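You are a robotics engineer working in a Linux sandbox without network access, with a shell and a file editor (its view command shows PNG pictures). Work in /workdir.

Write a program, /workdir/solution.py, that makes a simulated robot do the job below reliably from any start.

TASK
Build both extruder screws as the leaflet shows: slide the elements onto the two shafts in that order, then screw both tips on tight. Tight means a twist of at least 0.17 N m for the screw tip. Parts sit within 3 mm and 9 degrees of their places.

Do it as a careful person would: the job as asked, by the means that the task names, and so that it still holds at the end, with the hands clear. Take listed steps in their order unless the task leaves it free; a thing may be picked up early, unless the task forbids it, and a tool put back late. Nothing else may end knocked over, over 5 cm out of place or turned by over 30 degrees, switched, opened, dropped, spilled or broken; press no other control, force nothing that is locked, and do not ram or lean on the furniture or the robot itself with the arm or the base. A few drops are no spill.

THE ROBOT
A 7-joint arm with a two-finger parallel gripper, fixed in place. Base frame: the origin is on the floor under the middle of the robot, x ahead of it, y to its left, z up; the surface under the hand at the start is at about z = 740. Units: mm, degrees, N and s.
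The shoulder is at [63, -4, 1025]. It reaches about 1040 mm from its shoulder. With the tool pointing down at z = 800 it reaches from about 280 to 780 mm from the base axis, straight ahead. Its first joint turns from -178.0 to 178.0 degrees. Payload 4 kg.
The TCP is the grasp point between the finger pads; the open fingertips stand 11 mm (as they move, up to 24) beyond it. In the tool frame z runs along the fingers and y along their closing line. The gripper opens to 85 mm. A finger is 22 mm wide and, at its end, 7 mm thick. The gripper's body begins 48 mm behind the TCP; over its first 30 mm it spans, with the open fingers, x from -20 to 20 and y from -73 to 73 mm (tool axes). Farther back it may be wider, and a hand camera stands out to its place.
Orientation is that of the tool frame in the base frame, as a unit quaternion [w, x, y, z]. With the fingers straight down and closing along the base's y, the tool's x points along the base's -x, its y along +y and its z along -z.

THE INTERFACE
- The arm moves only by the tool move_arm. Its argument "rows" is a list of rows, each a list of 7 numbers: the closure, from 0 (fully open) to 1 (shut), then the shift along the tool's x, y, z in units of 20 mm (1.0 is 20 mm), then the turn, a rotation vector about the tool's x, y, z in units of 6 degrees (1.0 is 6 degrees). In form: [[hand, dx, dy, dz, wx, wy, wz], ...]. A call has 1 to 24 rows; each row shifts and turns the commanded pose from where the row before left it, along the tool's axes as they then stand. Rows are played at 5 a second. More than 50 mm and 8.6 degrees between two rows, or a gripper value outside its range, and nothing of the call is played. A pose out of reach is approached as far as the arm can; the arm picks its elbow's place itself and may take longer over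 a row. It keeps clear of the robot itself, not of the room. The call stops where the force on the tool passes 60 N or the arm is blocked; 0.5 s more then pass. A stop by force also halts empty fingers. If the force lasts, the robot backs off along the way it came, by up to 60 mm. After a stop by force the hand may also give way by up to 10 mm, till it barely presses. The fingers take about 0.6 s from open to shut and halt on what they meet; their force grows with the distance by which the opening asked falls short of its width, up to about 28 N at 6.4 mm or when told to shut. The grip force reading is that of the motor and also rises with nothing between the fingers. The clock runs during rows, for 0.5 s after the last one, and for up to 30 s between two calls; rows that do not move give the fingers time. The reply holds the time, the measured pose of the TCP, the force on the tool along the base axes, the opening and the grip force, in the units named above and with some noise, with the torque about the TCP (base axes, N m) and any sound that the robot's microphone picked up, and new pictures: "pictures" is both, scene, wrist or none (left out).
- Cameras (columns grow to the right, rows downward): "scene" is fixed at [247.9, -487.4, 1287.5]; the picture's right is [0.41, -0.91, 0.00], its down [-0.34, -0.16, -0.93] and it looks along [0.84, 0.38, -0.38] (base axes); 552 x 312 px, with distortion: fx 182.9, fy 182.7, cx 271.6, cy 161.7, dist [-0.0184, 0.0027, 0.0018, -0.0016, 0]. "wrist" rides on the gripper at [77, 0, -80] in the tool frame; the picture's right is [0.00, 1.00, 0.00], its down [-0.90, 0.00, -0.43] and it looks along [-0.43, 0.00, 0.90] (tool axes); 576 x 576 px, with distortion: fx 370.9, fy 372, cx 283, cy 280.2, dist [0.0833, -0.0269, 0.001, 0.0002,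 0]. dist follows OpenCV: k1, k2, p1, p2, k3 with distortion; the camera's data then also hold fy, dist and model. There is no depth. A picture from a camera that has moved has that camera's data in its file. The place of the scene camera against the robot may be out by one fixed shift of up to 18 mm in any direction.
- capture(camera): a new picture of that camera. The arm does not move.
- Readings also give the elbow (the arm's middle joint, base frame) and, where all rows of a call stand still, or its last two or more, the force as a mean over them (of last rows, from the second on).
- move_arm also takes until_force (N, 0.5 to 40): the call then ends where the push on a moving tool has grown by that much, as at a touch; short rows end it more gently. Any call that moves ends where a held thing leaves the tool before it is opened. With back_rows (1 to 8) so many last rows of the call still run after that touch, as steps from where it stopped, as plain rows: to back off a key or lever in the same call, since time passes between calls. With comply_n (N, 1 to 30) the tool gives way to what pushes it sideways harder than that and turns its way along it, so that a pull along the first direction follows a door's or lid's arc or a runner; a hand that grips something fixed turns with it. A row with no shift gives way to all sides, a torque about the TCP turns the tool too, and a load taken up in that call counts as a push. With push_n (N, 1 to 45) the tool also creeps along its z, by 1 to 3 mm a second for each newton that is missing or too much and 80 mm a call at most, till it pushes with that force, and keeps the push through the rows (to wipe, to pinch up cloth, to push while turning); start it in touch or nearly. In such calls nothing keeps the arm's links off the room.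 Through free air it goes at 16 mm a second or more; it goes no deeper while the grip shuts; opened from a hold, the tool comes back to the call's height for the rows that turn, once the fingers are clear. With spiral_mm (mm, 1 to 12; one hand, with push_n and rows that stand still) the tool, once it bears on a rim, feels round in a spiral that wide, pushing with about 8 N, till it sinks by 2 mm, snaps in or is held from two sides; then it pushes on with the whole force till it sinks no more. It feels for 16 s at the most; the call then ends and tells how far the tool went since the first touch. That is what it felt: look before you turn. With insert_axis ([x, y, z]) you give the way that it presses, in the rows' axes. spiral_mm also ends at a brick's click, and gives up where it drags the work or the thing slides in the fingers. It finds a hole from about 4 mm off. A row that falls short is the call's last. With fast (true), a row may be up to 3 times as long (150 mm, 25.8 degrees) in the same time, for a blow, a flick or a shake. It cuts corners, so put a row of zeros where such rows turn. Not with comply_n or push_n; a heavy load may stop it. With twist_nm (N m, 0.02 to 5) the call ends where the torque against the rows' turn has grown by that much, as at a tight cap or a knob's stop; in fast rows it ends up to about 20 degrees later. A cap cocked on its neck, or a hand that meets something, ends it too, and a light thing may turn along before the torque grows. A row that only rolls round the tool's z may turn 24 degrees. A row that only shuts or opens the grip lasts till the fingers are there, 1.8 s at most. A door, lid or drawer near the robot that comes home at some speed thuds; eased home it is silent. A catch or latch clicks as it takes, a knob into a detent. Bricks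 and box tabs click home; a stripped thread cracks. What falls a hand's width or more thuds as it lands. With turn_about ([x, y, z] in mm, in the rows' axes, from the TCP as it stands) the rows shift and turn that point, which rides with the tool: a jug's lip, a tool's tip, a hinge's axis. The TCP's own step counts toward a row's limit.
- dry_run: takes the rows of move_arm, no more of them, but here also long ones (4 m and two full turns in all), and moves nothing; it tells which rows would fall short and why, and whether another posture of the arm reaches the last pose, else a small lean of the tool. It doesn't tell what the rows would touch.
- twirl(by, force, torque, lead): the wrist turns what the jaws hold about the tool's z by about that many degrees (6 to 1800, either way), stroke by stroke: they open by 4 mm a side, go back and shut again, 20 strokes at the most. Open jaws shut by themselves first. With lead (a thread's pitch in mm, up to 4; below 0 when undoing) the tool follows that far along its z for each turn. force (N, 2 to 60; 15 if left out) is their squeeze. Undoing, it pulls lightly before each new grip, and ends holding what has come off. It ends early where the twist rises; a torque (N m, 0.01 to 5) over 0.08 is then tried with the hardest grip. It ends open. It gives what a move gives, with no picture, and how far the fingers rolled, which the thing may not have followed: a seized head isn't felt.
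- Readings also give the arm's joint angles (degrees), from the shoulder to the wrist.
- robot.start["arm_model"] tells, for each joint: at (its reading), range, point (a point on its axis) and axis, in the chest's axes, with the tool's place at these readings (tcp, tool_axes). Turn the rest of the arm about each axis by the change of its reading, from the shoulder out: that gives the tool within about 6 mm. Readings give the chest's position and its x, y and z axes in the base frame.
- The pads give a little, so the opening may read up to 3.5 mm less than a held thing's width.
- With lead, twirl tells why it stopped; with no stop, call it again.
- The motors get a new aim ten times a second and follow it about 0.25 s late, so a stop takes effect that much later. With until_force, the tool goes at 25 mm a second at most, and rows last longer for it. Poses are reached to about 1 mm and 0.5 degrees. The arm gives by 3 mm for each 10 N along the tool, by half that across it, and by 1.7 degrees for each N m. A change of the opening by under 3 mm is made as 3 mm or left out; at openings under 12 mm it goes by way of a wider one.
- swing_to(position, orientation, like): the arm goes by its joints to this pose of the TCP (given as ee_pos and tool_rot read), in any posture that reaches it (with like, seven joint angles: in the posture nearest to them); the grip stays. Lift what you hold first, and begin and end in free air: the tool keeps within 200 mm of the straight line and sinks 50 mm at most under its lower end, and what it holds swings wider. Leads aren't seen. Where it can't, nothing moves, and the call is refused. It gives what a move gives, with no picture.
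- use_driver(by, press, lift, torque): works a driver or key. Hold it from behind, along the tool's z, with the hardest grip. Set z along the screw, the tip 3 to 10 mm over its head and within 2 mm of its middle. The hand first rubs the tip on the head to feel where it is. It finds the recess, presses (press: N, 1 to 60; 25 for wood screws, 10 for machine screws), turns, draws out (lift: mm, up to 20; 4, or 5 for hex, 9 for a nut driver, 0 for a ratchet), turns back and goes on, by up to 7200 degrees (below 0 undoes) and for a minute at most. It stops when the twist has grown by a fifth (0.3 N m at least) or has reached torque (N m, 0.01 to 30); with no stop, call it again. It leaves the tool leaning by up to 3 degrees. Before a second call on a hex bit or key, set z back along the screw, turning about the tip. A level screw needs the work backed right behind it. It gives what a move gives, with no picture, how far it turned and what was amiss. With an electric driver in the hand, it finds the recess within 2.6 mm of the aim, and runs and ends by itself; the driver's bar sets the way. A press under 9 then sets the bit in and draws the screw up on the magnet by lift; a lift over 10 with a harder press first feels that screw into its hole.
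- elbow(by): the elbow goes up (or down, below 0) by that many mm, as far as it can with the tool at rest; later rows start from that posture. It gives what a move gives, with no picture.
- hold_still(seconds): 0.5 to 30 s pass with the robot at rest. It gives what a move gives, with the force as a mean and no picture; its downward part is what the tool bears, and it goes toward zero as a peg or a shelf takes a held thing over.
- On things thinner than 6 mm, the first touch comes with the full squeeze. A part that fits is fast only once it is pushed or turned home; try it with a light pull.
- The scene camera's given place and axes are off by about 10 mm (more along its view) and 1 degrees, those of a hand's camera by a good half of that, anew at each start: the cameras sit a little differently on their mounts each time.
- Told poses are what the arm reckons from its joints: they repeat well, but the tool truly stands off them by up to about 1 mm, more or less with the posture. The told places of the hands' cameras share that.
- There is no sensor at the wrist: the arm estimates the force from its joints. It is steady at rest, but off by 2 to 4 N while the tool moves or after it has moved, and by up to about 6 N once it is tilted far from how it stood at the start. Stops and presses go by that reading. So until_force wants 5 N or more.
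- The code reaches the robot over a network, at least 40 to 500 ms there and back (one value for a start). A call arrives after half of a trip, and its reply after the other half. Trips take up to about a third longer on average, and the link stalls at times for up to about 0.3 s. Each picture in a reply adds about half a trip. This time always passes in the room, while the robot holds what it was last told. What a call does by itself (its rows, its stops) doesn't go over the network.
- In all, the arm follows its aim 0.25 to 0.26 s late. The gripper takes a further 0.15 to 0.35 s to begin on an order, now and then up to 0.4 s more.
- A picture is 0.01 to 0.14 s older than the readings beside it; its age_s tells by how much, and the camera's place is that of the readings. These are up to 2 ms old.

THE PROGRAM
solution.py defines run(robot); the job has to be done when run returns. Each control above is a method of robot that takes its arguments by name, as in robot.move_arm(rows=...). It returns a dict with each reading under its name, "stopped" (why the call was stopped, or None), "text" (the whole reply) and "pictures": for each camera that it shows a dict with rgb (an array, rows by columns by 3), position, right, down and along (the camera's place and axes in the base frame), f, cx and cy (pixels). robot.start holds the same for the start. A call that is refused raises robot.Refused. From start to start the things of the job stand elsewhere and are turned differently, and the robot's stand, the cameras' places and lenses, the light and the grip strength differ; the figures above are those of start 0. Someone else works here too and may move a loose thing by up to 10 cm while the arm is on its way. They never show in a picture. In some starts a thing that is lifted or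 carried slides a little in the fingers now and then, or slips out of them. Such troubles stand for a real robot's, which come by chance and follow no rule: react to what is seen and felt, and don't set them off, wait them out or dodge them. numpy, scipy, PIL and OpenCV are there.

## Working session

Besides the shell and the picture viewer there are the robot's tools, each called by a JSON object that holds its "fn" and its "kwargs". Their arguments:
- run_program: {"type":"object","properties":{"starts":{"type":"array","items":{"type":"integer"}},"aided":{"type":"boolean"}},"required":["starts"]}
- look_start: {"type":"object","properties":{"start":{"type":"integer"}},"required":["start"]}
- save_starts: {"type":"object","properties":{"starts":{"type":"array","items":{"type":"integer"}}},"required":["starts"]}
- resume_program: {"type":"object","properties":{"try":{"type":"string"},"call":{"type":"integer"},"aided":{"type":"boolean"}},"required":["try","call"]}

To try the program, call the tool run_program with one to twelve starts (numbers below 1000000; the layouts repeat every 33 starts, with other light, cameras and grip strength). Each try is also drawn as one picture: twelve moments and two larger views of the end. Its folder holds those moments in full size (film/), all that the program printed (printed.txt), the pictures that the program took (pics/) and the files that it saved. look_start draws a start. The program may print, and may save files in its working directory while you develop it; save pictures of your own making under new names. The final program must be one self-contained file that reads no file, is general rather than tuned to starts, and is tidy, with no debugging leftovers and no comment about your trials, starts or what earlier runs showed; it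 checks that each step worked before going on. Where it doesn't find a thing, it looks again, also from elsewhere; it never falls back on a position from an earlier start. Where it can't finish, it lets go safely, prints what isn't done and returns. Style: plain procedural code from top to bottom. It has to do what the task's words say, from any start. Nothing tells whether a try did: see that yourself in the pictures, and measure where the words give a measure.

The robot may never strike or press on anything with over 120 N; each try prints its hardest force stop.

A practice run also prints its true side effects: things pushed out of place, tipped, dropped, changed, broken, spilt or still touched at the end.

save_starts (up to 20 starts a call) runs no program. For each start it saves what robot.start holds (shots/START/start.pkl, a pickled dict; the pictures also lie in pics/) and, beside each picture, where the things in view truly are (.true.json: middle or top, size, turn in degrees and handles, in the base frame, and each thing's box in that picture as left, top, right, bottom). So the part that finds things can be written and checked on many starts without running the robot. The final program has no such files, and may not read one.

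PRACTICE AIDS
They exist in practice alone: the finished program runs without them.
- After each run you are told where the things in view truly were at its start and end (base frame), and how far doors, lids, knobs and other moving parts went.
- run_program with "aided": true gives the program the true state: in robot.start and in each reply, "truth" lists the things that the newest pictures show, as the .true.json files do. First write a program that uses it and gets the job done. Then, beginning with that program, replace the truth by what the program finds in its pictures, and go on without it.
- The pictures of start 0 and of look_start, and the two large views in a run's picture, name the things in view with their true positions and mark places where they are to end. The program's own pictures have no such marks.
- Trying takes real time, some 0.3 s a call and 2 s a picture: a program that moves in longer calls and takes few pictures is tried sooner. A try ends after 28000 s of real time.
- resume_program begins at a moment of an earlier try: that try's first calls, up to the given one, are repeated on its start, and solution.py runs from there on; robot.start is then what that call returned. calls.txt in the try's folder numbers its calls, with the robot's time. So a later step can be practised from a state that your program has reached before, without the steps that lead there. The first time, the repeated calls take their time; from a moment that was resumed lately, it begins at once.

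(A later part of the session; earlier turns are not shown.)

{"fn": "run_program", "kwargs": {"starts": [30,7,318,320,321,323,324,326,327,329,330,331], "aided": true}}

```text
start 30: the program ran to its end; ended at 1513 s after 645 calls; force stops 0; side effects: none; picture: runs/043_start30/film.png
truly, at the start (base frame, mm): conveying element middle [624.0, 201.0, 753.0], turned 20.0 degrees; kneading block middle [687.0, 301.0, 750.0], turned -149.0 degrees; reverse element middle [713.0, -105.0, 747.0], turned 74.0 degrees; conveying element middle [559.0, 313.0, 753.0], turned 131.0 degrees; mixing element middle [751.0, 52.0, 748.0], turned -47.0 degrees; kneading block middle [456.0, 126.0, 750.0], turned 90.0 degrees; conveying element middle [436.0, 295.0, 753.0], turned -15.0 degrees; conveying element middle [638.0, -243.0, 753.0], turned 169.0 degrees; kneading block middle [485.0, -44.0, 750.0], turned -43.0 degrees; reverse element middle [328.0, -122.0, 747.0], turned 3.0 degrees; conveying element middle [716.0, -303.0, 753.0], turned 66.0 degrees; mixing element middle [713.0, 108.0, 748.0], turned 36.0 degrees; kneading block middle [665.0, 16.0, 750.0], turned 28.0 degrees; conveying element middle [449.0, 77.0, 753.0], turned -77.0 degrees; screw tip middle [650.0, 391.0, 754.0], turned 178.0 degrees; screw tip middle [653.0, -154.0, 754.0], turned -146.0 degrees
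truly, at the end (base frame, mm): conveying element middle [590.0, 95.0, 849.0], turned 88.0 degrees; kneading block middle [590.0, 95.0, 888.0], turned 87.0 degrees; reverse element middle [590.0, 5.0, 829.0], turned 87.0 degrees; conveying element middle [590.0, 5.0, 789.0], turned -91.0 degrees; mixing element middle [590.0, 5.0, 870.0], turned 86.0 degrees; kneading block middle [590.0, 5.0, 812.0], turned 88.0 degrees; conveying element middle [590.0, 5.0, 849.0], turned -93.0 degrees; conveying element middle [590.0, 95.0, 789.0], turned 90.0 degrees; kneading block middle [590.0, 95.0, 812.0], turned -91.0 degrees; reverse element middle [590.0, 95.0, 829.0], turned 87.0 degrees; conveying element middle [590.0, 95.0, 911.0], turned 86.0 degrees; mixing element middle [590.0, 95.0, 870.0], turned 28.0 degrees; kneading block middle [590.0, 5.0, 888.0], turned -93.0 degrees; conveying element middle [590.0, 5.0, 911.0], turned 84.0 degrees; screw tip middle [590.0, 95.0, 938.0], turned -47.0 degrees; screw tip middle [590.0, 5.0, 938.0], turned 156.0 degrees
Both screws are built and their tips are tight.

start 7: the program ran to its end; ended at 1556 s after 635 calls; force stops 0; side effects: none; picture: runs/043_start7/film.png
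truly, at the start (base frame, mm): conveying element middle [716.0, -132.0, 753.0], turned 42.0 degrees; kneading block middle [741.0, 287.0, 750.0], turned -116.0 degrees; reverse element middle [665.0, 313.0, 747.0], turned 131.0 degrees; conveying element middle [748.0, 159.0, 753.0], turned -134.0 degrees; mixing element middle [484.0, 36.0, 748.0], turned -92.0 degrees; kneading block middle [779.0, -33.0, 750.0], turned 162.0 degrees; conveying element middle [538.0, -44.0, 753.0], turned 117.0 degrees; conveying element middle [551.0, -116.0, 753.0], turned -78.0 degrees; kneading block middle [583.0, -209.0, 750.0], turned -90.0 degrees; reverse element middle [463.0, -185.0, 747.0], turned 19.0 degrees; conveying element middle [687.0, -324.0, 753.0], turned 78.0 degrees; mixing element middle [598.0, 111.0, 748.0], turned 29.0 degrees; kneading block middle [772.0, -142.0, 750.0], turned 74.0 degrees; conveying element middle [548.0, -360.0, 753.0], turned -73.0 degrees; screw tip middle [621.0, 164.0, 754.0], turned -34.0 degrees; screw tip middle [697.0, -267.0, 754.0], turned -28.0 degrees
truly, at the end (base frame, mm): conveying element middle [640.0, -5.0, 911.0], turned -94.0 degrees; kneading block middle [640.0, -5.0, 812.0], turned 89.0 degrees; reverse element middle [640.0, -95.0, 829.0], turned -92.0 degrees; conveying element middle [640.0, -5.0, 789.0], turned 89.0 degrees; mixing element middle [640.0, -5.0, 870.0], turned 146.0 degrees; kneading block middle [640.0, -5.0, 888.0], turned -93.0 degrees; conveying element middle [640.0, -95.0, 849.0], turned 87.0 degrees; conveying element middle [640.0, -5.0, 849.0], turned -95.0 degrees; kneading block middle [640.0, -95.0, 812.0], turned -91.0 degrees; reverse element middle [640.0, -5.0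, 829.0], turned -92.0 degrees; conveying element middle [640.0, -95.0, 911.0], turned -94.0 degrees; mixing element middle [640.0, -95.0, 870.0], turned -34.0 degrees; kneading block middle [640.0, -95.0, 888.0], turned 90.0 degrees; conveying element middle [640.0, -95.0, 789.0], turned 90.0 degrees; screw tip middle [640.0, -5.0, 938.0], turned -39.0 degrees; screw tip middle [640.0, -95.0, 938.0], turned 69.0 degrees
Both screws are built and their tips are tight.

start 318: the program ran to its end; ended at 1562 s after 741 calls; force stops 0; side effects: none; picture: runs/043_start318/film.png
truly, at the start (base frame, mm): conveying element middle [487.0, 607.0, 753.0], turned 29.0 degrees; kneading block middle [384.0, 282.0, 750.0], turned 173.0 degrees; reverse element middle [652.0, 402.0, 747.0], turned 5.0 degrees; conveying element middle [459.0, 294.0, 753.0], turned 138.0 degrees; mixing element middle [626.0, 567.0, 748.0], turned 158.0 degrees; kneading block middle [632.0, 499.0, 750.0], turned 23.0 degrees; conveying element middle [414.0, 447.0, 753.0], turned 69.0 degrees; conveying element middle [512.0, 47.0, 753.0], turned 64.0 degrees; kneading block middle [702.0, -24.0, 750.0], turned -44.0 degrees; reverse element middle [669.0, 167.0, 747.0], turned 102.0 degrees; conveying element middle [584.0, -16.0, 753.0], turned -78.0 degrees; mixing element middle [450.0, -64.0, 748.0], turned 118.0 degrees; kneading block middle [480.0, 220.0, 750.0], turned 120.0 degrees; conveying element middle [719.0, 229.0, 753.0], turned -28.0 degrees; screw tip middle [733.0, 374.0, 754.0], turned -138.0 degrees; screw tip middle [375.0, 96.0, 754.0], turned 88.0 degrees
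truly, at the end (base frame, mm): conveying element middle [590.0, 205.0, 849.0], turned -91.0 degrees; kneading block middle [590.0, 295.0, 888.0], turned -94.0 degrees; reverse element middle [590.0, 205.0, 829.0], turned -91.0 degrees; conveying element middle [590.0, 295.0, 849.0], turned 88.0 degrees; mixing element middle [590.0, 205.0, 870.0], turned 148.0 degrees; kneading block middle [590.0, 205.0, 888.0], turned -93.0 degrees; conveying element middle [590.0, 295.0, 789.0], turned -90.0 degrees; conveying element middle [590.0, 205.0, 911.0], turned -93.0 degrees; kneading block middle [590.0, 295.0, 812.0], turned -91.0 degrees; reverse element middle [590.0, 295.0, 829.0], turned 88.0 degrees; conveying element middle [590.0, 205.0, 789.0], turned -90.0 degrees; mixing element middle [590.0, 295.0, 870.0], turned 27.0 degrees; kneading block middle [590.0, 205.0, 812.0], turned 89.0 degrees; conveying element middle [590.0, 295.0, 911.0], turned -93.0 degrees; screw tip middle [590.0, 205.0, 938.0], turned -106.0 degrees; screw tip middle [590.0, 295.0, 938.0], turned 61.0 degrees
Both screws are built and their tips are tight.

start 320: the program ran to its end; ended at 1318 s after 650 calls; force stops 0; side effects: none; picture: runs/043_start320/film.png
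truly, at the start (base frame, mm): conveying element middle [456.0, -62.0, 753.0], turned 149.0 degrees; kneading block middle [653.0, -400.0, 750.0], turned 27.0 degrees; reverse element middle [558.0, -131.0, 747.0], turned -119.0 degrees; conveying element middle [612.0, -180.0, 753.0], turned -86.0 degrees; mixing element middle [337.0, -185.0, 748.0], turned -178.0 degrees; kneading block middle [687.0, -293.0, 750.0], turned 140.0 degrees; conveying element middle [400.0, -331.0, 753.0], turned 49.0 degrees; conveying element middle [396.0, -526.0, 753.0], turned -7.0 degrees; kneading block middle [554.0, -506.0, 750.0], turned -71.0 degrees; reverse element middle [267.0, -315.0, 747.0], turned -120.0 degrees; conveying element middle [328.0, -341.0, 753.0], turned -119.0 degrees; mixing element middle [242.0, -697.0, 748.0], turned 63.0 degrees; kneading block middle [414.0, -624.0, 750.0], turned -179.0 degrees; conveying element middle [576.0, -397.0, 753.0], turned -79.0 degrees; screw tip middle [526.0, -230.0, 754.0], turned 133.0 degrees; screw tip middle [465.0, -456.0, 754.0], turned -59.0 degrees
truly, at the end (base frame, mm): conveying element middle [421.0, -414.0, 789.0], turned -137.0 degrees; kneading block middle [484.0, -350.0, 888.0], turned 41.0 degrees; reverse element middle [421.0, -414.0, 829.0], turned -137.0 degrees; conveying element middle [484.0, -350.0, 789.0], turned -136.0 degrees; mixing element middle [484.0, -350.0, 870.0], turned 42.0 degrees; kneading block middle [421.0, -414.0, 812.0], turned -137.0 degrees; conveying element middle [484.0, -350.0, 911.0], turned 41.0 degrees; conveying element middle [484.0, -350.0, 849.0], turned -138.0 degrees; kneading block middle [484.0, -350.0, 812.0], turned -136.0 degrees; reverse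 element middle [484.0, -350.0, 829.0], turned -135.0 degrees; conveying element middle [420.0, -414.0, 849.0], turned -137.0 degrees; mixing element middle [420.0, -414.0, 870.0], turned 161.0 degrees; kneading block middle [421.0, -414.0, 888.0], turned 41.0 degrees; conveying element middle [421.0, -414.0, 911.0], turned -140.0 degrees; screw tip middle [484.0, -350.0, 938.0], turned -72.0 degrees; screw tip middle [421.0, -414.0, 938.0], turned -49.0 degrees
Both screws are built and their tips are tight.

start 321: the program ran to its end; ended at 1388 s after 625 calls; force stops 0; side effects: none; picture: runs/043_start321/film.png
truly, at the start (base frame, mm): conveying element middle [373.0, 50.0, 753.0], turned 18.0 degrees; kneading block middle [620.0, 125.0, 750.0], turned 74.0 degrees; reverse element middle [407.0, 289.0, 747.0], turned 110.0 degrees; conveying element middle [630.0, 295.0, 753.0], turned 141.0 degrees; mixing element middle [513.0, 146.0, 748.0], turned 19.0 degrees; kneading block middle [632.0, 215.0, 750.0], turned 55.0 degrees; conveying element middle [652.0, -53.0, 753.0], turned -104.0 degrees; conveying element middle [431.0, -129.0, 753.0], turned 37.0 degrees; kneading block middle [636.0, -295.0, 750.0], turned -176.0 degrees; reverse element middle [716.0, -228.0, 747.0], turned 121.0 degrees; conveying element middle [406.0, -235.0, 753.0], turned 74.0 degrees; mixing element middle [546.0, -143.0, 748.0], turned -134.0 degrees; kneading block middle [482.0, -354.0, 750.0], turned -157.0 degrees; conveying element middle [542.0, -197.0, 753.0], turned -167.0 degrees; screw tip middle [341.0, 191.0, 754.0], turned -113.0 degrees; screw tip middle [715.0, -129.0, 754.0], turned 99.0 degrees
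truly, at the end (base frame, mm): conveying element middle [540.0, -45.0, 849.0], turned 88.0 degrees; kneading block middle [540.0, -45.0, 812.0], turned 89.0 degrees; reverse element middle [540.0, 45.0, 829.0], turned 89.0 degrees; conveying element middle [540.0, 45.0, 911.0], turned 86.0 degrees; mixing element middle [540.0, -45.0, 870.0], turned -32.0 degrees; kneading block middle [540.0, 45.0, 812.0], turned -91.0 degrees; conveying element middle [540.0, 45.0, 789.0], turned -90.0 degrees; conveying element middle [540.0, 45.0, 849.0], turned 89.0 degrees; kneading block middle [540.0, -45.0, 888.0], turned -93.0 degrees; reverse element middle [540.0, -45.0, 829.0], turned -91.0 degrees; conveying element middle [540.0, -45.0, 911.0], turned 87.0 degrees; mixing element middle [540.0, 45.0, 870.0], turned 88.0 degrees; kneading block middle [540.0, 45.0, 888.0], turned -92.0 degrees; conveying element middle [540.0, -45.0, 789.0], turned 90.0 degrees; screw tip middle [540.0, 45.0, 938.0], turned -87.0 degrees; screw tip middle [540.0, -45.0, 938.0], turned -155.0 degrees
Both screws are built and their tips are tight.

start 323: the program ran to its end; ended at 1290 s after 630 calls; force stops 0; side effects: none; picture: runs/043_start323/film.png
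truly, at the start (base frame, mm): conveying element middle [690.0, 357.0, 753.0], turned 22.0 degrees; kneading block middle [357.0, 101.0, 750.0], turned 94.0 degrees; reverse element middle [522.0, 263.0, 747.0], turned -122.0 degrees; conveying element middle [434.0, 39.0, 753.0], turned 79.0 degrees; mixing element middle [343.0, 7.0, 748.0], turned -108.0 degrees; kneading block middle [608.0, 137.0, 750.0], turned -52.0 degrees; conveying element middle [443.0, 118.0, 753.0], turned 171.0 degrees; conveying element middle [638.0, -104.0, 753.0], turned -123.0 degrees; kneading block middle [555.0, -148.0, 750.0], turned -86.0 degrees; reverse element middle [386.0, -236.0, 747.0], turned 179.0 degrees; conveying element middle [699.0, 68.0, 753.0], turned 160.0 degrees; mixing element middle [664.0, -187.0, 748.0], turned 23.0 degrees; kneading block middle [667.0, 8.0, 750.0], turned -80.0 degrees; conveying element middle [594.0, -232.0, 753.0], turned -158.0 degrees; screw tip middle [714.0, 259.0, 754.0], turned 166.0 degrees; screw tip middle [444.0, -21.0, 754.0], turned -14.0 degrees
truly, at the end (base frame, mm): conveying element middle [540.0, -45.0, 911.0], turned -93.0 degrees; kneading block middle [540.0, -45.0, 812.0], turned 89.0 degrees; reverse element middle [540.0, -45.0, 829.0], turned -90.0 degrees; conveying element middle [540.0, -45.0, 789.0], turned 90.0 degrees; mixing element middle [540.0, 45.0, 870.0], turned -92.0 degrees; kneading block middle [540.0, 45.0, 812.0], turned -91.0 degrees; conveying element middle [540.0, 45.0, 849.0], turned 88.0 degrees; conveying element middle [540.0, -45.0, 849.0], turned -92.0 degrees; kneading block middle [540.0, 45.0, 888.0], turned -94.0 degrees; reverse element middle [540.0, 45.0, 829.0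], turned 89.0 degrees; conveying element middle [540.0, 45.0, 789.0], turned 89.0 degrees; mixing element middle [540.0, -45.0, 870.0], turned -32.0 degrees; kneading block middle [540.0, -45.0, 888.0], turned -93.0 degrees; conveying element middle [540.0, 45.0, 911.0], turned -93.0 degrees; screw tip middle [540.0, -45.0, 938.0], turned -153.0 degrees; screw tip middle [540.0, 45.0, 938.0], turned -150.0 degrees
Both screws are built and their tips are tight.

start 324: the program ran to its end; ended at 574 s after 303 calls; force stops 0; side effects: none; picture: runs/043_start324/film.png
truly, at the start (base frame, mm): conveying element middle [407.0, 190.0, 753.0], turned -4.0 degrees; kneading block middle [366.0, -190.0, 750.0], turned -89.0 degrees; reverse element middle [435.0, 95.0, 747.0], turned 166.0 degrees; conveying element middle [685.0, 115.0, 753.0], turned 105.0 degrees; mixing element middle [642.0, -125.0, 748.0], turned -14.0 degrees; kneading block middle [593.0, 208.0, 750.0], turned 18.0 degrees; conveying element middle [659.0, -39.0, 753.0], turned 122.0 degrees; conveying element middle [598.0, -358.0, 753.0], turned -100.0 degrees; kneading block middle [611.0, -207.0, 750.0], turned 136.0 degrees; reverse element middle [450.0, -378.0, 747.0], turned -57.0 degrees; conveying element middle [619.0, 127.0, 753.0], turned 134.0 degrees; mixing element middle [443.0, -69.0, 748.0], turned 125.0 degrees; kneading block middle [711.0, -330.0, 750.0], turned -69.0 degrees; conveying element middle [535.0, -257.0, 753.0], turned 155.0 degrees; screw tip middle [556.0, 99.0, 754.0], turned -151.0 degrees; screw tip middle [387.0, -109.0, 754.0], turned -110.0 degrees
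truly, at the end (base frame, mm): conveying element middle [407.0, 190.0, 753.0], turned -4.0 degrees; kneading block middle [366.0, -190.0, 750.0], turned -89.0 degrees; reverse element middle [465.0, -50.0, 747.0], turned -129.0 degrees; screw tip middle [387.0, -109.0, 754.0], turned -110.0 degrees
Stopped: no reverse part was found within reach.
Not done: reverse on shaft 2; conveying on shaft 1; conveying on shaft 2; mixing on shaft 1; mixing on shaft 2; kneading on shaft 1; kneading on shaft 2; conveying on shaft 1; conveying on shaft 2; tip on shaft 1; tip on shaft 2

start 326: the program ran to its end; ended at 1295 s after 606 calls; force stops 0; side effects: none; picture: runs/043_start326/film.png
truly, at the start (base frame, mm): conveying element middle [661.0, 138.0, 753.0], turned 17.0 degrees; kneading block middle [767.0, -108.0, 750.0], turned 88.0 degrees; reverse element middle [649.0, 255.0, 747.0], turned -126.0 degrees; conveying element middle [475.0, 36.0, 753.0], turned 3.0 degrees; mixing element middle [743.0, -52.0, 748.0], turned 151.0 degrees; kneading block middle [811.0, 176.0, 750.0], turned 159.0 degrees; conveying element middle [420.0, 150.0, 753.0], turned -56.0 degrees; conveying element middle [516.0, -282.0, 753.0], turned -131.0 degrees; kneading block middle [589.0, -295.0, 750.0], turned -139.0 degrees; reverse element middle [624.0, 89.0, 747.0], turned 179.0 degrees; conveying element middle [679.0, -209.0, 753.0], turned -109.0 degrees; mixing element middle [671.0, -303.0, 748.0], turned 105.0 degrees; kneading block middle [504.0, -104.0, 750.0], turned -36.0 degrees; conveying element middle [553.0, 2.0, 753.0], turned -122.0 degrees; screw tip middle [479.0, 94.0, 754.0], turned 67.0 degrees; screw tip middle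 [554.0, -174.0, 754.0], turned -72.0 degrees
truly, at the end (base frame, mm): conveying element middle [640.0, -5.0, 789.0], turned -91.0 degrees; kneading block middle [640.0, -5.0, 812.0], turned 88.0 degrees; reverse element middle [640.0, -95.0, 829.0], turned 89.0 degrees; conveying element middle [640.0, -5.0, 911.0], turned -95.0 degrees; mixing element middle [640.0, -5.0, 870.0], turned 146.0 degrees; kneading block middle [640.0, -95.0, 888.0], turned -95.0 degrees; conveying element middle [640.0, -95.0, 849.0], turned -93.0 degrees; conveying element middle [640.0, -95.0, 789.0], turned -91.0 degrees; kneading block middle [640.0, -95.0, 812.0], turned -92.0 degrees; reverse element middle [640.0, -5.0, 829.0], turned -92.0 degrees; conveying element middle [640.0, -95.0, 911.0], turned 85.0 degrees; mixing element middle [640.0, -95.0, 870.0], turned 27.0 degrees; kneading block middle [640.0, -5.0, 888.0], turned -94.0 degrees; conveying element middle [640.0, -5.0, 849.0], turned -92.0 degrees; screw tip middle [640.0, -95.0, 938.0], turned 108.0 degrees; screw tip middle [640.0, -5.0, 938.0], turned -78.0 degrees
Both screws are built and their tips are tight.

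start 327: the program ran to its end; ended at 1190 s after 596 calls; force stops 0; side effects: none; picture: runs/043_start327/film.png
truly, at the start (base frame, mm): conveying element middle [624.0, 201.0, 753.0], turned 20.0 degrees; kneading block middle [687.0, 301.0, 750.0], turned -149.0 degrees; reverse element middle [713.0, -105.0, 747.0], turned 74.0 degrees; conveying element middle [559.0, 313.0, 753.0], turned 131.0 degrees; mixing element middle [751.0, 52.0, 748.0], turned -47.0 degrees; kneading block middle [456.0, 126.0, 750.0], turned 90.0 degrees; conveying element middle [436.0, 295.0, 753.0], turned -15.0 degrees; conveying element middle [638.0, -243.0, 753.0], turned 169.0 degrees; kneading block middle [485.0, -44.0, 750.0], turned -43.0 degrees; reverse element middle [328.0, -122.0, 747.0], turned 3.0 degrees; conveying element middle [716.0, -303.0, 753.0], turned 66.0 degrees; mixing element middle [713.0, 108.0, 748.0], turned 36.0 degrees; kneading block middle [665.0, 16.0, 750.0], turned 28.0 degrees; conveying element middle [449.0, 77.0, 753.0], turned -77.0 degrees; screw tip middle [650.0, 391.0, 754.0], turned 178.0 degrees; screw tip middle [653.0, -154.0, 754.0], turned -146.0 degrees
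truly, at the end (base frame, mm): conveying element middle [590.0, 95.0, 911.0], turned 87.0 degrees; kneading block middle [590.0, 95.0, 888.0], turned 87.0 degrees; reverse element middle [590.0, 95.0, 829.0], turned 89.0 degrees; conveying element middle [590.0, 95.0, 849.0], turned 88.0 degrees; mixing element middle [590.0, 95.0, 870.0], turned 148.0 degrees; kneading block middle [590.0, 5.0, 812.0], turned 90.0 degrees; conveying element middle [590.0, 95.0, 789.0], turned -91.0 degrees; conveying element middle [590.0, 5.0, 789.0], turned -90.0 degrees; kneading block middle [590.0, 95.0, 812.0], turned 89.0 degrees; reverse element middle [590.0, 5.0, 829.0], turned 88.0 degrees; conveying element middle [590.0, 5.0, 911.0], turned 90.0 degrees; mixing element middle [590.0, 5.0, 870.0], turned -90.0 degrees; kneading block middle [590.0, 5.0, 888.0], turned 89.0 degrees; conveying element middle [590.0, 5.0, 849.0], turned 90.0 degrees; screw tip middle [590.0, 95.0, 938.0], turned -141.0 degrees; screw tip middle [524.0, 64.0, 752.0], turned -27.0 degrees
Stopped: no tip part was found within reach.
Not done: tip on shaft 2

start 329: the program ran to its end; ended at 833 s after 425 calls; force stops 0; side effects: ext mix04 on the floor; picture: runs/043_start329/film.png
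truly, at the start (base frame, mm): kneading block middle [520.0, 355.0, 750.0], turned -124.0 degrees; reverse element middle [694.0, 315.0, 747.0], turned -23.0 degrees; conveying element middle [530.0, 45.0, 753.0], turned 137.0 degrees; mixing element middle [817.0, 89.0, 748.0], turned -66.0 degrees; kneading block middle [685.0, 248.0, 750.0], turned -29.0 degrees; conveying element middle [850.0, 268.0, 753.0], turned 115.0 degrees; conveying element middle [653.0, -211.0, 753.0], turned -163.0 degrees; kneading block middle [571.0, -123.0, 750.0], turned -139.0 degrees; reverse element middle [525.0, 196.0, 747.0], turned -120.0 degrees; conveying element middle [772.0, 3.0, 753.0], turned -145.0 degrees; mixing element middle [508.0, -235.0, 748.0], turned 113.0 degrees; kneading block middle [830.0, -261.0, 750.0], turned 60.0 degrees; conveying element middle [623.0, -335.0, 753.0], turned 108.0 degrees; screw tip middle [468.0, 84.0, 754.0], turned 24.0 degrees; screw tip middle [687.0, -156.0, 754.0], turned -57.0 degrees
truly, at the end (base frame, mm): conveying element middle [708.0, 66.0, 753.0], turned -135.0 degrees; kneading block middle [640.0, 5.0, 812.0], turned -90.0 degrees; reverse element middle [640.0, 5.0, 829.0], turned -89.0 degrees; conveying element middle [457.0, 35.0, 753.0], turned 94.0 degrees; kneading block middle [640.0, 95.0, 812.0], turned -90.0 degrees; conveying element middle [640.0, 5.0, 849.0], turned 89.0 degrees; conveying element middle [640.0, 5.0, 789.0], turned -90.0 degrees; kneading block middle [571.0, -123.0, 750.0], turned -139.0 degrees; conveying element middle [640.0, 95.0, 789.0], turned 90.0 degrees; mixing element middle [640.0, 95.0, 870.0], turned 29.0 degrees; kneading block middle [541.0, 70.0, 750.0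], turned -124.0 degrees; conveying element middle [640.0, 95.0, 849.0], turned 89.0 degrees; screw tip middle [784.0, -186.0, 750.0], turned 178.0 degrees; screw tip middle [687.0, -156.0, 754.0], turned -57.0 degrees; leaflet middle [954.0, -12.0, 873.0], turned -89.0 degrees
Stopped: no mixing part was found within reach.
Not done: mixing on shaft 2; kneading on shaft 1; kneading on shaft 2; conveying on shaft 1; conveying on shaft 2; tip on shaft 1; tip on shaft 2

start 330: the program ran to its end; ended at 1200 s after 563 calls; force stops 0; side effects: none; picture: runs/043_start330/film.png
truly, at the start (base frame, mm): conveying element middle [577.0, 146.0, 753.0], turned -73.0 degrees; kneading block middle [509.0, 79.0, 750.0], turned 66.0 degrees; reverse element middle [558.0, 296.0, 747.0], turned 42.0 degrees; conveying element middle [617.0, 392.0, 753.0], turned 20.0 degrees; mixing element middle [772.0, 278.0, 748.0], turned -178.0 degrees; kneading block middle [715.0, 39.0, 750.0], turned -53.0 degrees; conveying element middle [658.0, 181.0, 753.0], turned -160.0 degrees; conveying element middle [758.0, -195.0, 753.0], turned -96.0 degrees; kneading block middle [712.0, -46.0, 750.0], turned 178.0 degrees; reverse element middle [612.0, -364.0, 747.0], turned 12.0 degrees; conveying element middle [682.0, -113.0, 753.0], turned 168.0 degrees; mixing element middle [455.0, -29.0, 748.0], turned -31.0 degrees; kneading block middle [513.0, -117.0, 750.0], turned -150.0 degrees; conveying element middle [695.0, -184.0, 753.0], turned -19.0 degrees; screw tip middle [722.0, 174.0, 754.0], turned -36.0 degrees; screw tip middle [419.0, -172.0, 754.0], turned 140.0 degrees
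truly, at the end (base frame, mm): conveying element middle [590.0, 45.0, 911.0], turned -95.0 degrees; kneading block middle [590.0, 45.0, 888.0], turned 87.0 degrees; reverse element middle [590.0, -45.0, 829.0], turned 88.0 degrees; conveying element middle [590.0, -45.0, 849.0], turned -93.0 degrees; mixing element middle [590.0, 45.0, 870.0], turned 147.0 degrees; kneading block middle [590.0, 45.0, 812.0], turned -92.0 degrees; conveying element middle [590.0, 45.0, 849.0], turned 89.0 degrees; conveying element middle [590.0, -45.0, 789.0], turned -91.0 degrees; kneading block middle [590.0, -45.0, 888.0], turned -94.0 degrees; reverse element middle [590.0, 45.0, 829.0], turned -93.0 degrees; conveying element middle [590.0, -45.0, 911.0], turned 85.0 degrees; mixing element middle [590.0, -45.0, 870.0], turned 147.0 degrees; kneading block middle [590.0, -45.0, 812.0], turned -91.0 degrees; conveying element middle [590.0, 45.0, 789.0], turned -90.0 degrees; screw tip middle [590.0, -45.0, 938.0], turned 2.0 degrees; screw tip middle [590.0, 45.0, 938.0], turned -110.0 degrees
Both screws are built and their tips are tight.

start 331: the program ran to its end; ended at 1656 s after 702 calls; force stops 0; side effects: none; picture: runs/043_start331/film.png
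truly, at the start (base frame, mm): conveying element middle [641.0, 256.0, 753.0], turned -159.0 degrees; kneading block middle [751.0, 66.0, 750.0], turned 176.0 degrees; reverse element middle [769.0, 197.0, 747.0], turned 93.0 degrees; conveying element middle [555.0, 414.0, 753.0], turned -111.0 degrees; mixing element middle [504.0, -42.0, 748.0], turned 13.0 degrees; kneading block middle [562.0, 112.0, 750.0], turned -67.0 degrees; conveying element middle [691.0, 133.0, 753.0], turned 106.0 degrees; conveying element middle [598.0, -289.0, 753.0], turned -7.0 degrees; kneading block middle [490.0, -218.0, 750.0], turned -15.0 degrees; reverse element middle [717.0, -316.0, 747.0], turned 104.0 degrees; conveying element middle [736.0, -209.0, 753.0], turned -136.0 degrees; mixing element middle [443.0, -319.0, 748.0], turned -92.0 degrees; kneading block middle [580.0, 51.0, 750.0], turned -101.0 degrees; conveying element middle [746.0, -118.0, 753.0], turned 167.0 degrees; screw tip middle [552.0, -37.0, 754.0], turned -84.0 degrees; screw tip middle [494.0, -117.0, 754.0], turned 8.0 degrees
truly, at the end (base frame, mm): conveying element middle [640.0, 45.0, 789.0], turned 90.0 degrees; kneading block middle [640.0, 46.0, 888.0], turned -91.0 degrees; reverse element middle [640.0, -45.0, 829.0], turned 91.0 degrees; conveying element middle [640.0, 45.0, 849.0], turned 90.0 degrees; mixing element middle [640.0, 45.0, 870.0], turned -91.0 degrees; kneading block middle [640.0, -45.0, 812.0], turned 90.0 degrees; conveying element middle [691.0, 133.0, 753.0], turned 106.0 degrees; conveying element middle [640.0, -45.0, 849.0], turned 90.0 degrees; kneading block middle [640.0, 45.0, 812.0], turned -90.0 degrees; reverse element middle [640.0, 45.0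, 829.0], turned 90.0 degrees; conveying element middle [558.0, 16.0, 753.0], turned -42.0 degrees; mixing element middle [640.0, -45.0, 870.0], turned -150.0 degrees; kneading block middle [580.0, 62.0, 750.0], turned -102.0 degrees; conveying element middle [640.0, -45.0, 789.0], turned -90.0 degrees; screw tip middle [552.0, -38.0, 754.0], turned -84.0 degrees; screw tip middle [558.0, -13.0, 750.0], turned 45.0 degrees
Stopped: no kneading part was found within reach.
Not done: kneading on shaft 2; conveying on shaft 1; conveying on shaft 2; tip on shaft 1; tip on shaft 2
```

```bash
cd /workdir; ls src dev; wc -l src/*.py; cat src/a_*.py src/b_*.py src/c_*.py
```

```text
dev:
cal2.pkl
cases.pkl
dark.pkl
dark2.npy
diffs.pkl
ds.py
e1.py
e_drop.py
e_lay.py
e_lay2.py
e_res.py
e_spiral.py
e_survey.py
e_survey2.py
e_tip.py
e_tip2.py
e_tip3.py
ed.py
false.pkl
flip.pkl
geo.py
ld.py
lib0.py
lib1.py
lying.pkl
mk.sh
mkcases.py
mont.py
o.png
polar.pkl
post.py
pp.sh
stands.pkl
strips.pkl
sum.py
sv.pkl
t1.py
t10.py
t11.py
t12.py
t13.py
t14.py
t15.py
t16.py
t17.py
t18.py
t19.py
t2.py
t20.py
t21.py
t22.py
t23.py
t24.py
t25.py
t26.py
t27.py
t28.py
t29.py
t3.py
t30.py
t31.py
t32.py
t33.py
t34.py
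t35.py
t35b.py
t36.py
t37.py
t38.py
t39.py
t4.py
t40.py
t41.py
t42.py
t43.py
t44.py
t45.py
t46.py
t47.py
t48.py
t49.py
t5.py
t50.py
t51.py
t52.py
t53.py
t54.py
t6.py
t7.py
t8.py
t9.py
tail_log.py
tail_truth.py
times.py
tr.sh
tt.sh

src:
a_head.py
b_geo.py
c_cam.py
d_move.py
e_stand.py
f_parts.py
g_fit.py
h_plan.py
i_survey.py
j_act.py
k_main.py
   41 src/a_head.py
   44 src/b_geo.py
   91 src/c_cam.py
  134 src/d_move.py
   70 src/e_stand.py
  214 src/f_parts.py
  187 src/g_fit.py
  203 src/h_plan.py
   85 src/i_survey.py
  281 src/j_act.py
   49 src/k_main.py
 1399 total
"""Builds the two extruder screws: threads the elements onto the shafts, then screws the tips on."""
from types import SimpleNamespace

import cv2
import numpy as np
from scipy.ndimage import gaussian_filter1d, maximum_filter1d
from scipy.optimize import least_squares
from scipy.spatial.transform import Rotation

# The job, as the leaflet shows it: every step is done on both shafts.
ORDER = ["conveying", "kneading", "reverse", "conveying", "mixing", "kneading", "conveying"]
HEIGHT = {"conveying": 26.0, "kneading": 20.0, "reverse": 14.0, "mixing": 16.0, "tip": 28.0}
RADIUS = {"conveying": 14.5, "kneading": 14.5, "reverse": 14.5, "mixing": 14.5, "tip": 12.0}
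BORE, BORE_MOUTH = 6.3, 7.2
FLIGHT_ANGLE = 22.0
TOP_LOBES = {"kneading": -45.0}
TIGHT = 0.2

# The stand. Its own axes run away from the robot and along the plate to the left.
TABLE_Z, PLATE_Z, SEAT_Z, HEX_TOP_Z, SHAFT_TOP_Z = 740.0, 756.0, 776.0, 924.0, 934.0
PLATE_HALF = np.array([45.0, 95.0])
PLATE_SCREWS = np.array([[-33.0, -83.0], [-33.0, 83.0], [33.0, -83.0], [33.0, 83.0]])
SHAFTS = np.array([[0.0, 45.0], [0.0, -45.0]])
LEAFLET_HALF = 210.0

# The loose parts. One whose sighting has more doubt than SURE is taken to an open place before it is used.
PART_MIDDLE_Z, SAME_PLACE, SURE = 753.0, 20.0, 4.5

# The robot.
SHOULDER = np.array([60.0, 0.0, 1025.0])
UPPER_ARM, FOREARM, WRIST_TO_TCP = 420.8, 314.4, 309.5
FULL_OPENING = 85.0
TRAVEL_Z, LEAN_Z = 992.0, 900.0
TILTS = {35.0: 0.0, 28.0: 0.6, 43.0: 0.6, 21.0: 2.0, 52.0: 2.0, 12.0: 2.0, 0.0: 0.0, -10.0: 2.0, -20.0: 2.0, -32.0: 2.0}
DETOUR, IMPOSSIBLE = 14.0, 100.0


class Trouble(Exception):
    """A step that could not be done."""


# ---------------------------------------------------------------- geometry

def wrap(angle, period=360.0):
    return (angle + period / 2) % period - period / 2


def direction(angle):
    """Level unit vector(s) at that many degrees from the base's x."""
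    a = np.radians(angle)
    return np.stack([np.cos(a), np.sin(a)], -1)


def azimuth(point):
    return np.degrees(np.arctan2(point[1] - SHOULDER[1], point[0] - SHOULDER[0]))


def at_height(xy, z):
    xy = np.asarray(xy, float)
    return np.concatenate([xy[..., :2], np.broadcast_to(z, xy.shape[:-1])[..., None]], -1)


def from_frame(frame, uv):
    """Base x, y of points given in a level frame (x, y, heading)."""
    uv = np.asarray(uv, float)
    return frame[:2] + uv[..., :1] * direction(frame[2]) + uv[..., 1:2] * direction(frame[2] + 90)


def into_frame(frame, xy):
    d = np.asarray(xy, float)[..., :2] - frame[:2]
    return np.stack([d @ direction(frame[2]), d @ direction(frame[2] + 90)], -1)


def tool_axes(heading, tilt):
    """The tool's axes with its camera side toward heading and the fingers swung that way by tilt."""
    c, s = direction(heading)
    ct, st = direction(tilt)
    return np.array([[c * ct, s, c * st], [s * ct, -c, s * st], [st, 0.0, -ct]])


def measured_axes(reading):
    q = reading["tool_rot"]
    return Rotation.from_quat([q[1], q[2], q[3], q[0]]).as_matrix()


# ---------------------------------------------------------------- the hand's camera

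def make_view(picture, reading):
    """A picture with the camera's told place and the state of the hand."""
    u, _, vt = np.linalg.svd(np.array([picture["right"], picture["down"], picture["along"]]).T)
    return SimpleNamespace(
        rgb=np.asarray(picture["rgb"], np.float32), place=np.array(picture["position"], float), axes=u @ vt,
        focal=np.array([picture["f"], picture.get("fy", picture["f"])]),
        middle=np.array([picture["cx"], picture["cy"]]), dist=picture.get("dist", [0.0] * 5),
        tcp=np.array(reading["ee_pos"], float), tool=measured_axes(reading), width=reading["width"])


def take_view(w):
    return make_view(w.robot.capture(camera="wrist")["pictures"]["wrist"], w.reading)


def camera_pose(view, mount):
    """The camera's place and axes, corrected by how it sits on its mount (shift, then turn)."""
    turn = Rotation.from_rotvec(mount[3:], degrees=True).as_matrix()
    return view.place + view.axes @ mount[:3], view.axes @ turn


def project(view, mount, points):
    place, axes = camera_pose(view, mount)
    q = (points - place) @ axes
    depth = np.maximum(q[..., 2], 1.0)
    x, y = np.clip(q[..., 0] / depth, -1.3, 1.3), np.clip(q[..., 1] / depth, -1.3, 1.3)
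    k1, k2, p1, p2, k3 = view.dist
    r2 = x * x + y * y
    gain = 1 + r2 * (k1 + r2 * (k2 + r2 * k3))
    bent = [x * gain + 2 * p1 * x * y + p2 * (r2 + 2 * x * x), y * gain + p1 * (r2 + 2 * y * y) + 2 * p2 * x * y]
    return np.stack(bent, -1) * view.focal + view.middle


def sample(image, pixels):
    pixels = pixels.astype(np.float32)
    return cv2.remap(image, pixels[..., 0], pixels[..., 1], cv2.INTER_LINEAR)


def window(image, offset, size):
    """A square of the image about its middle plus an offset (rows, columns)."""
    middle = (np.array(image.shape) - 1) / 2 + offset
    return cv2.getRectSubPix(image.astype(np.float32, copy=False), (size, size), (float(middle[1]), float(middle[0])))


def level_grid(middle, z, half, step):
    """Points of a level square; rows run along the base's x and columns along its y."""
    ticks = np.arange(-half, half + step / 2, step)
    return at_height(np.stack(np.meshgrid(middle[0] + ticks, middle[1] + ticks, indexing="ij"), -1), z)


def box_corners(xs, ys, zs):
    return np.array([[x, y, z] for x in xs for y in ys for z in zs], float)


def blot(mask, pixels):
    cv2.fillConvexPoly(mask, cv2.convexHull(np.round(pixels).astype(np.int32)), 0)


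def fingertip_z(opening):
    """How far the fingertips stand beyond the TCP."""
    return np.interp(opening, [0, 30, 50, 70, 85], [24.5, 24.0, 22.0, 17.0, 11.0])


def finger_boxes(opening):
    """The two fingers as boxes (x, y and z ranges) in the tool frame."""
    inner, tip = opening / 2, fingertip_z(opening)
    knuckle = np.interp(opening, [0, 47, 85], [62, 67, 74])
    one = [((-11, 11), (inner, inner + 7.5), (tip - 38, tip)),
           ((-8, 8), (inner + 7.5, inner + 14), (tip - 38, tip - 9)),
           ((-19.5, 19.5), (inner - 2, inner + 16), (tip - 60, tip - 38)),
           ((-13.5, 13.5), (inner + 16, inner + 35), (tip - 60, tip - 40)),
           ((-13.5, 13.5), (20, knuckle), (-90, tip - 60))]
    return one + [(xs, (-ys[1], -ys[0]), zs) for xs, ys, zs in one]


def open_sight(view, mount, margin=3):
    """Mask of the pixels that the robot's own hand does not hide."""
    mask = np.ones(view.rgb.shape[:2], np.float32)
    for box in finger_boxes(view.width) + [((-20, 20), (-40, 40), (-78, -46))]:
        blot(mask, project(view, mount, view.tcp + box_corners(*box) @ view.tool.T))
    return cv2.erode(mask, np.ones((2 * margin + 1,) * 2, np.uint8), borderValue=0)


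def table_colour(view):
    """The colour of the bench top, which fills most of the picture's upper half."""
    pixels = view.rgb[:view.rgb.shape[0] // 2:4, ::4].reshape(-1, 3)
    light = pixels.sum(1)
    return np.median(pixels[light > 0.6 * np.percentile(light, 85)], axis=0)
```

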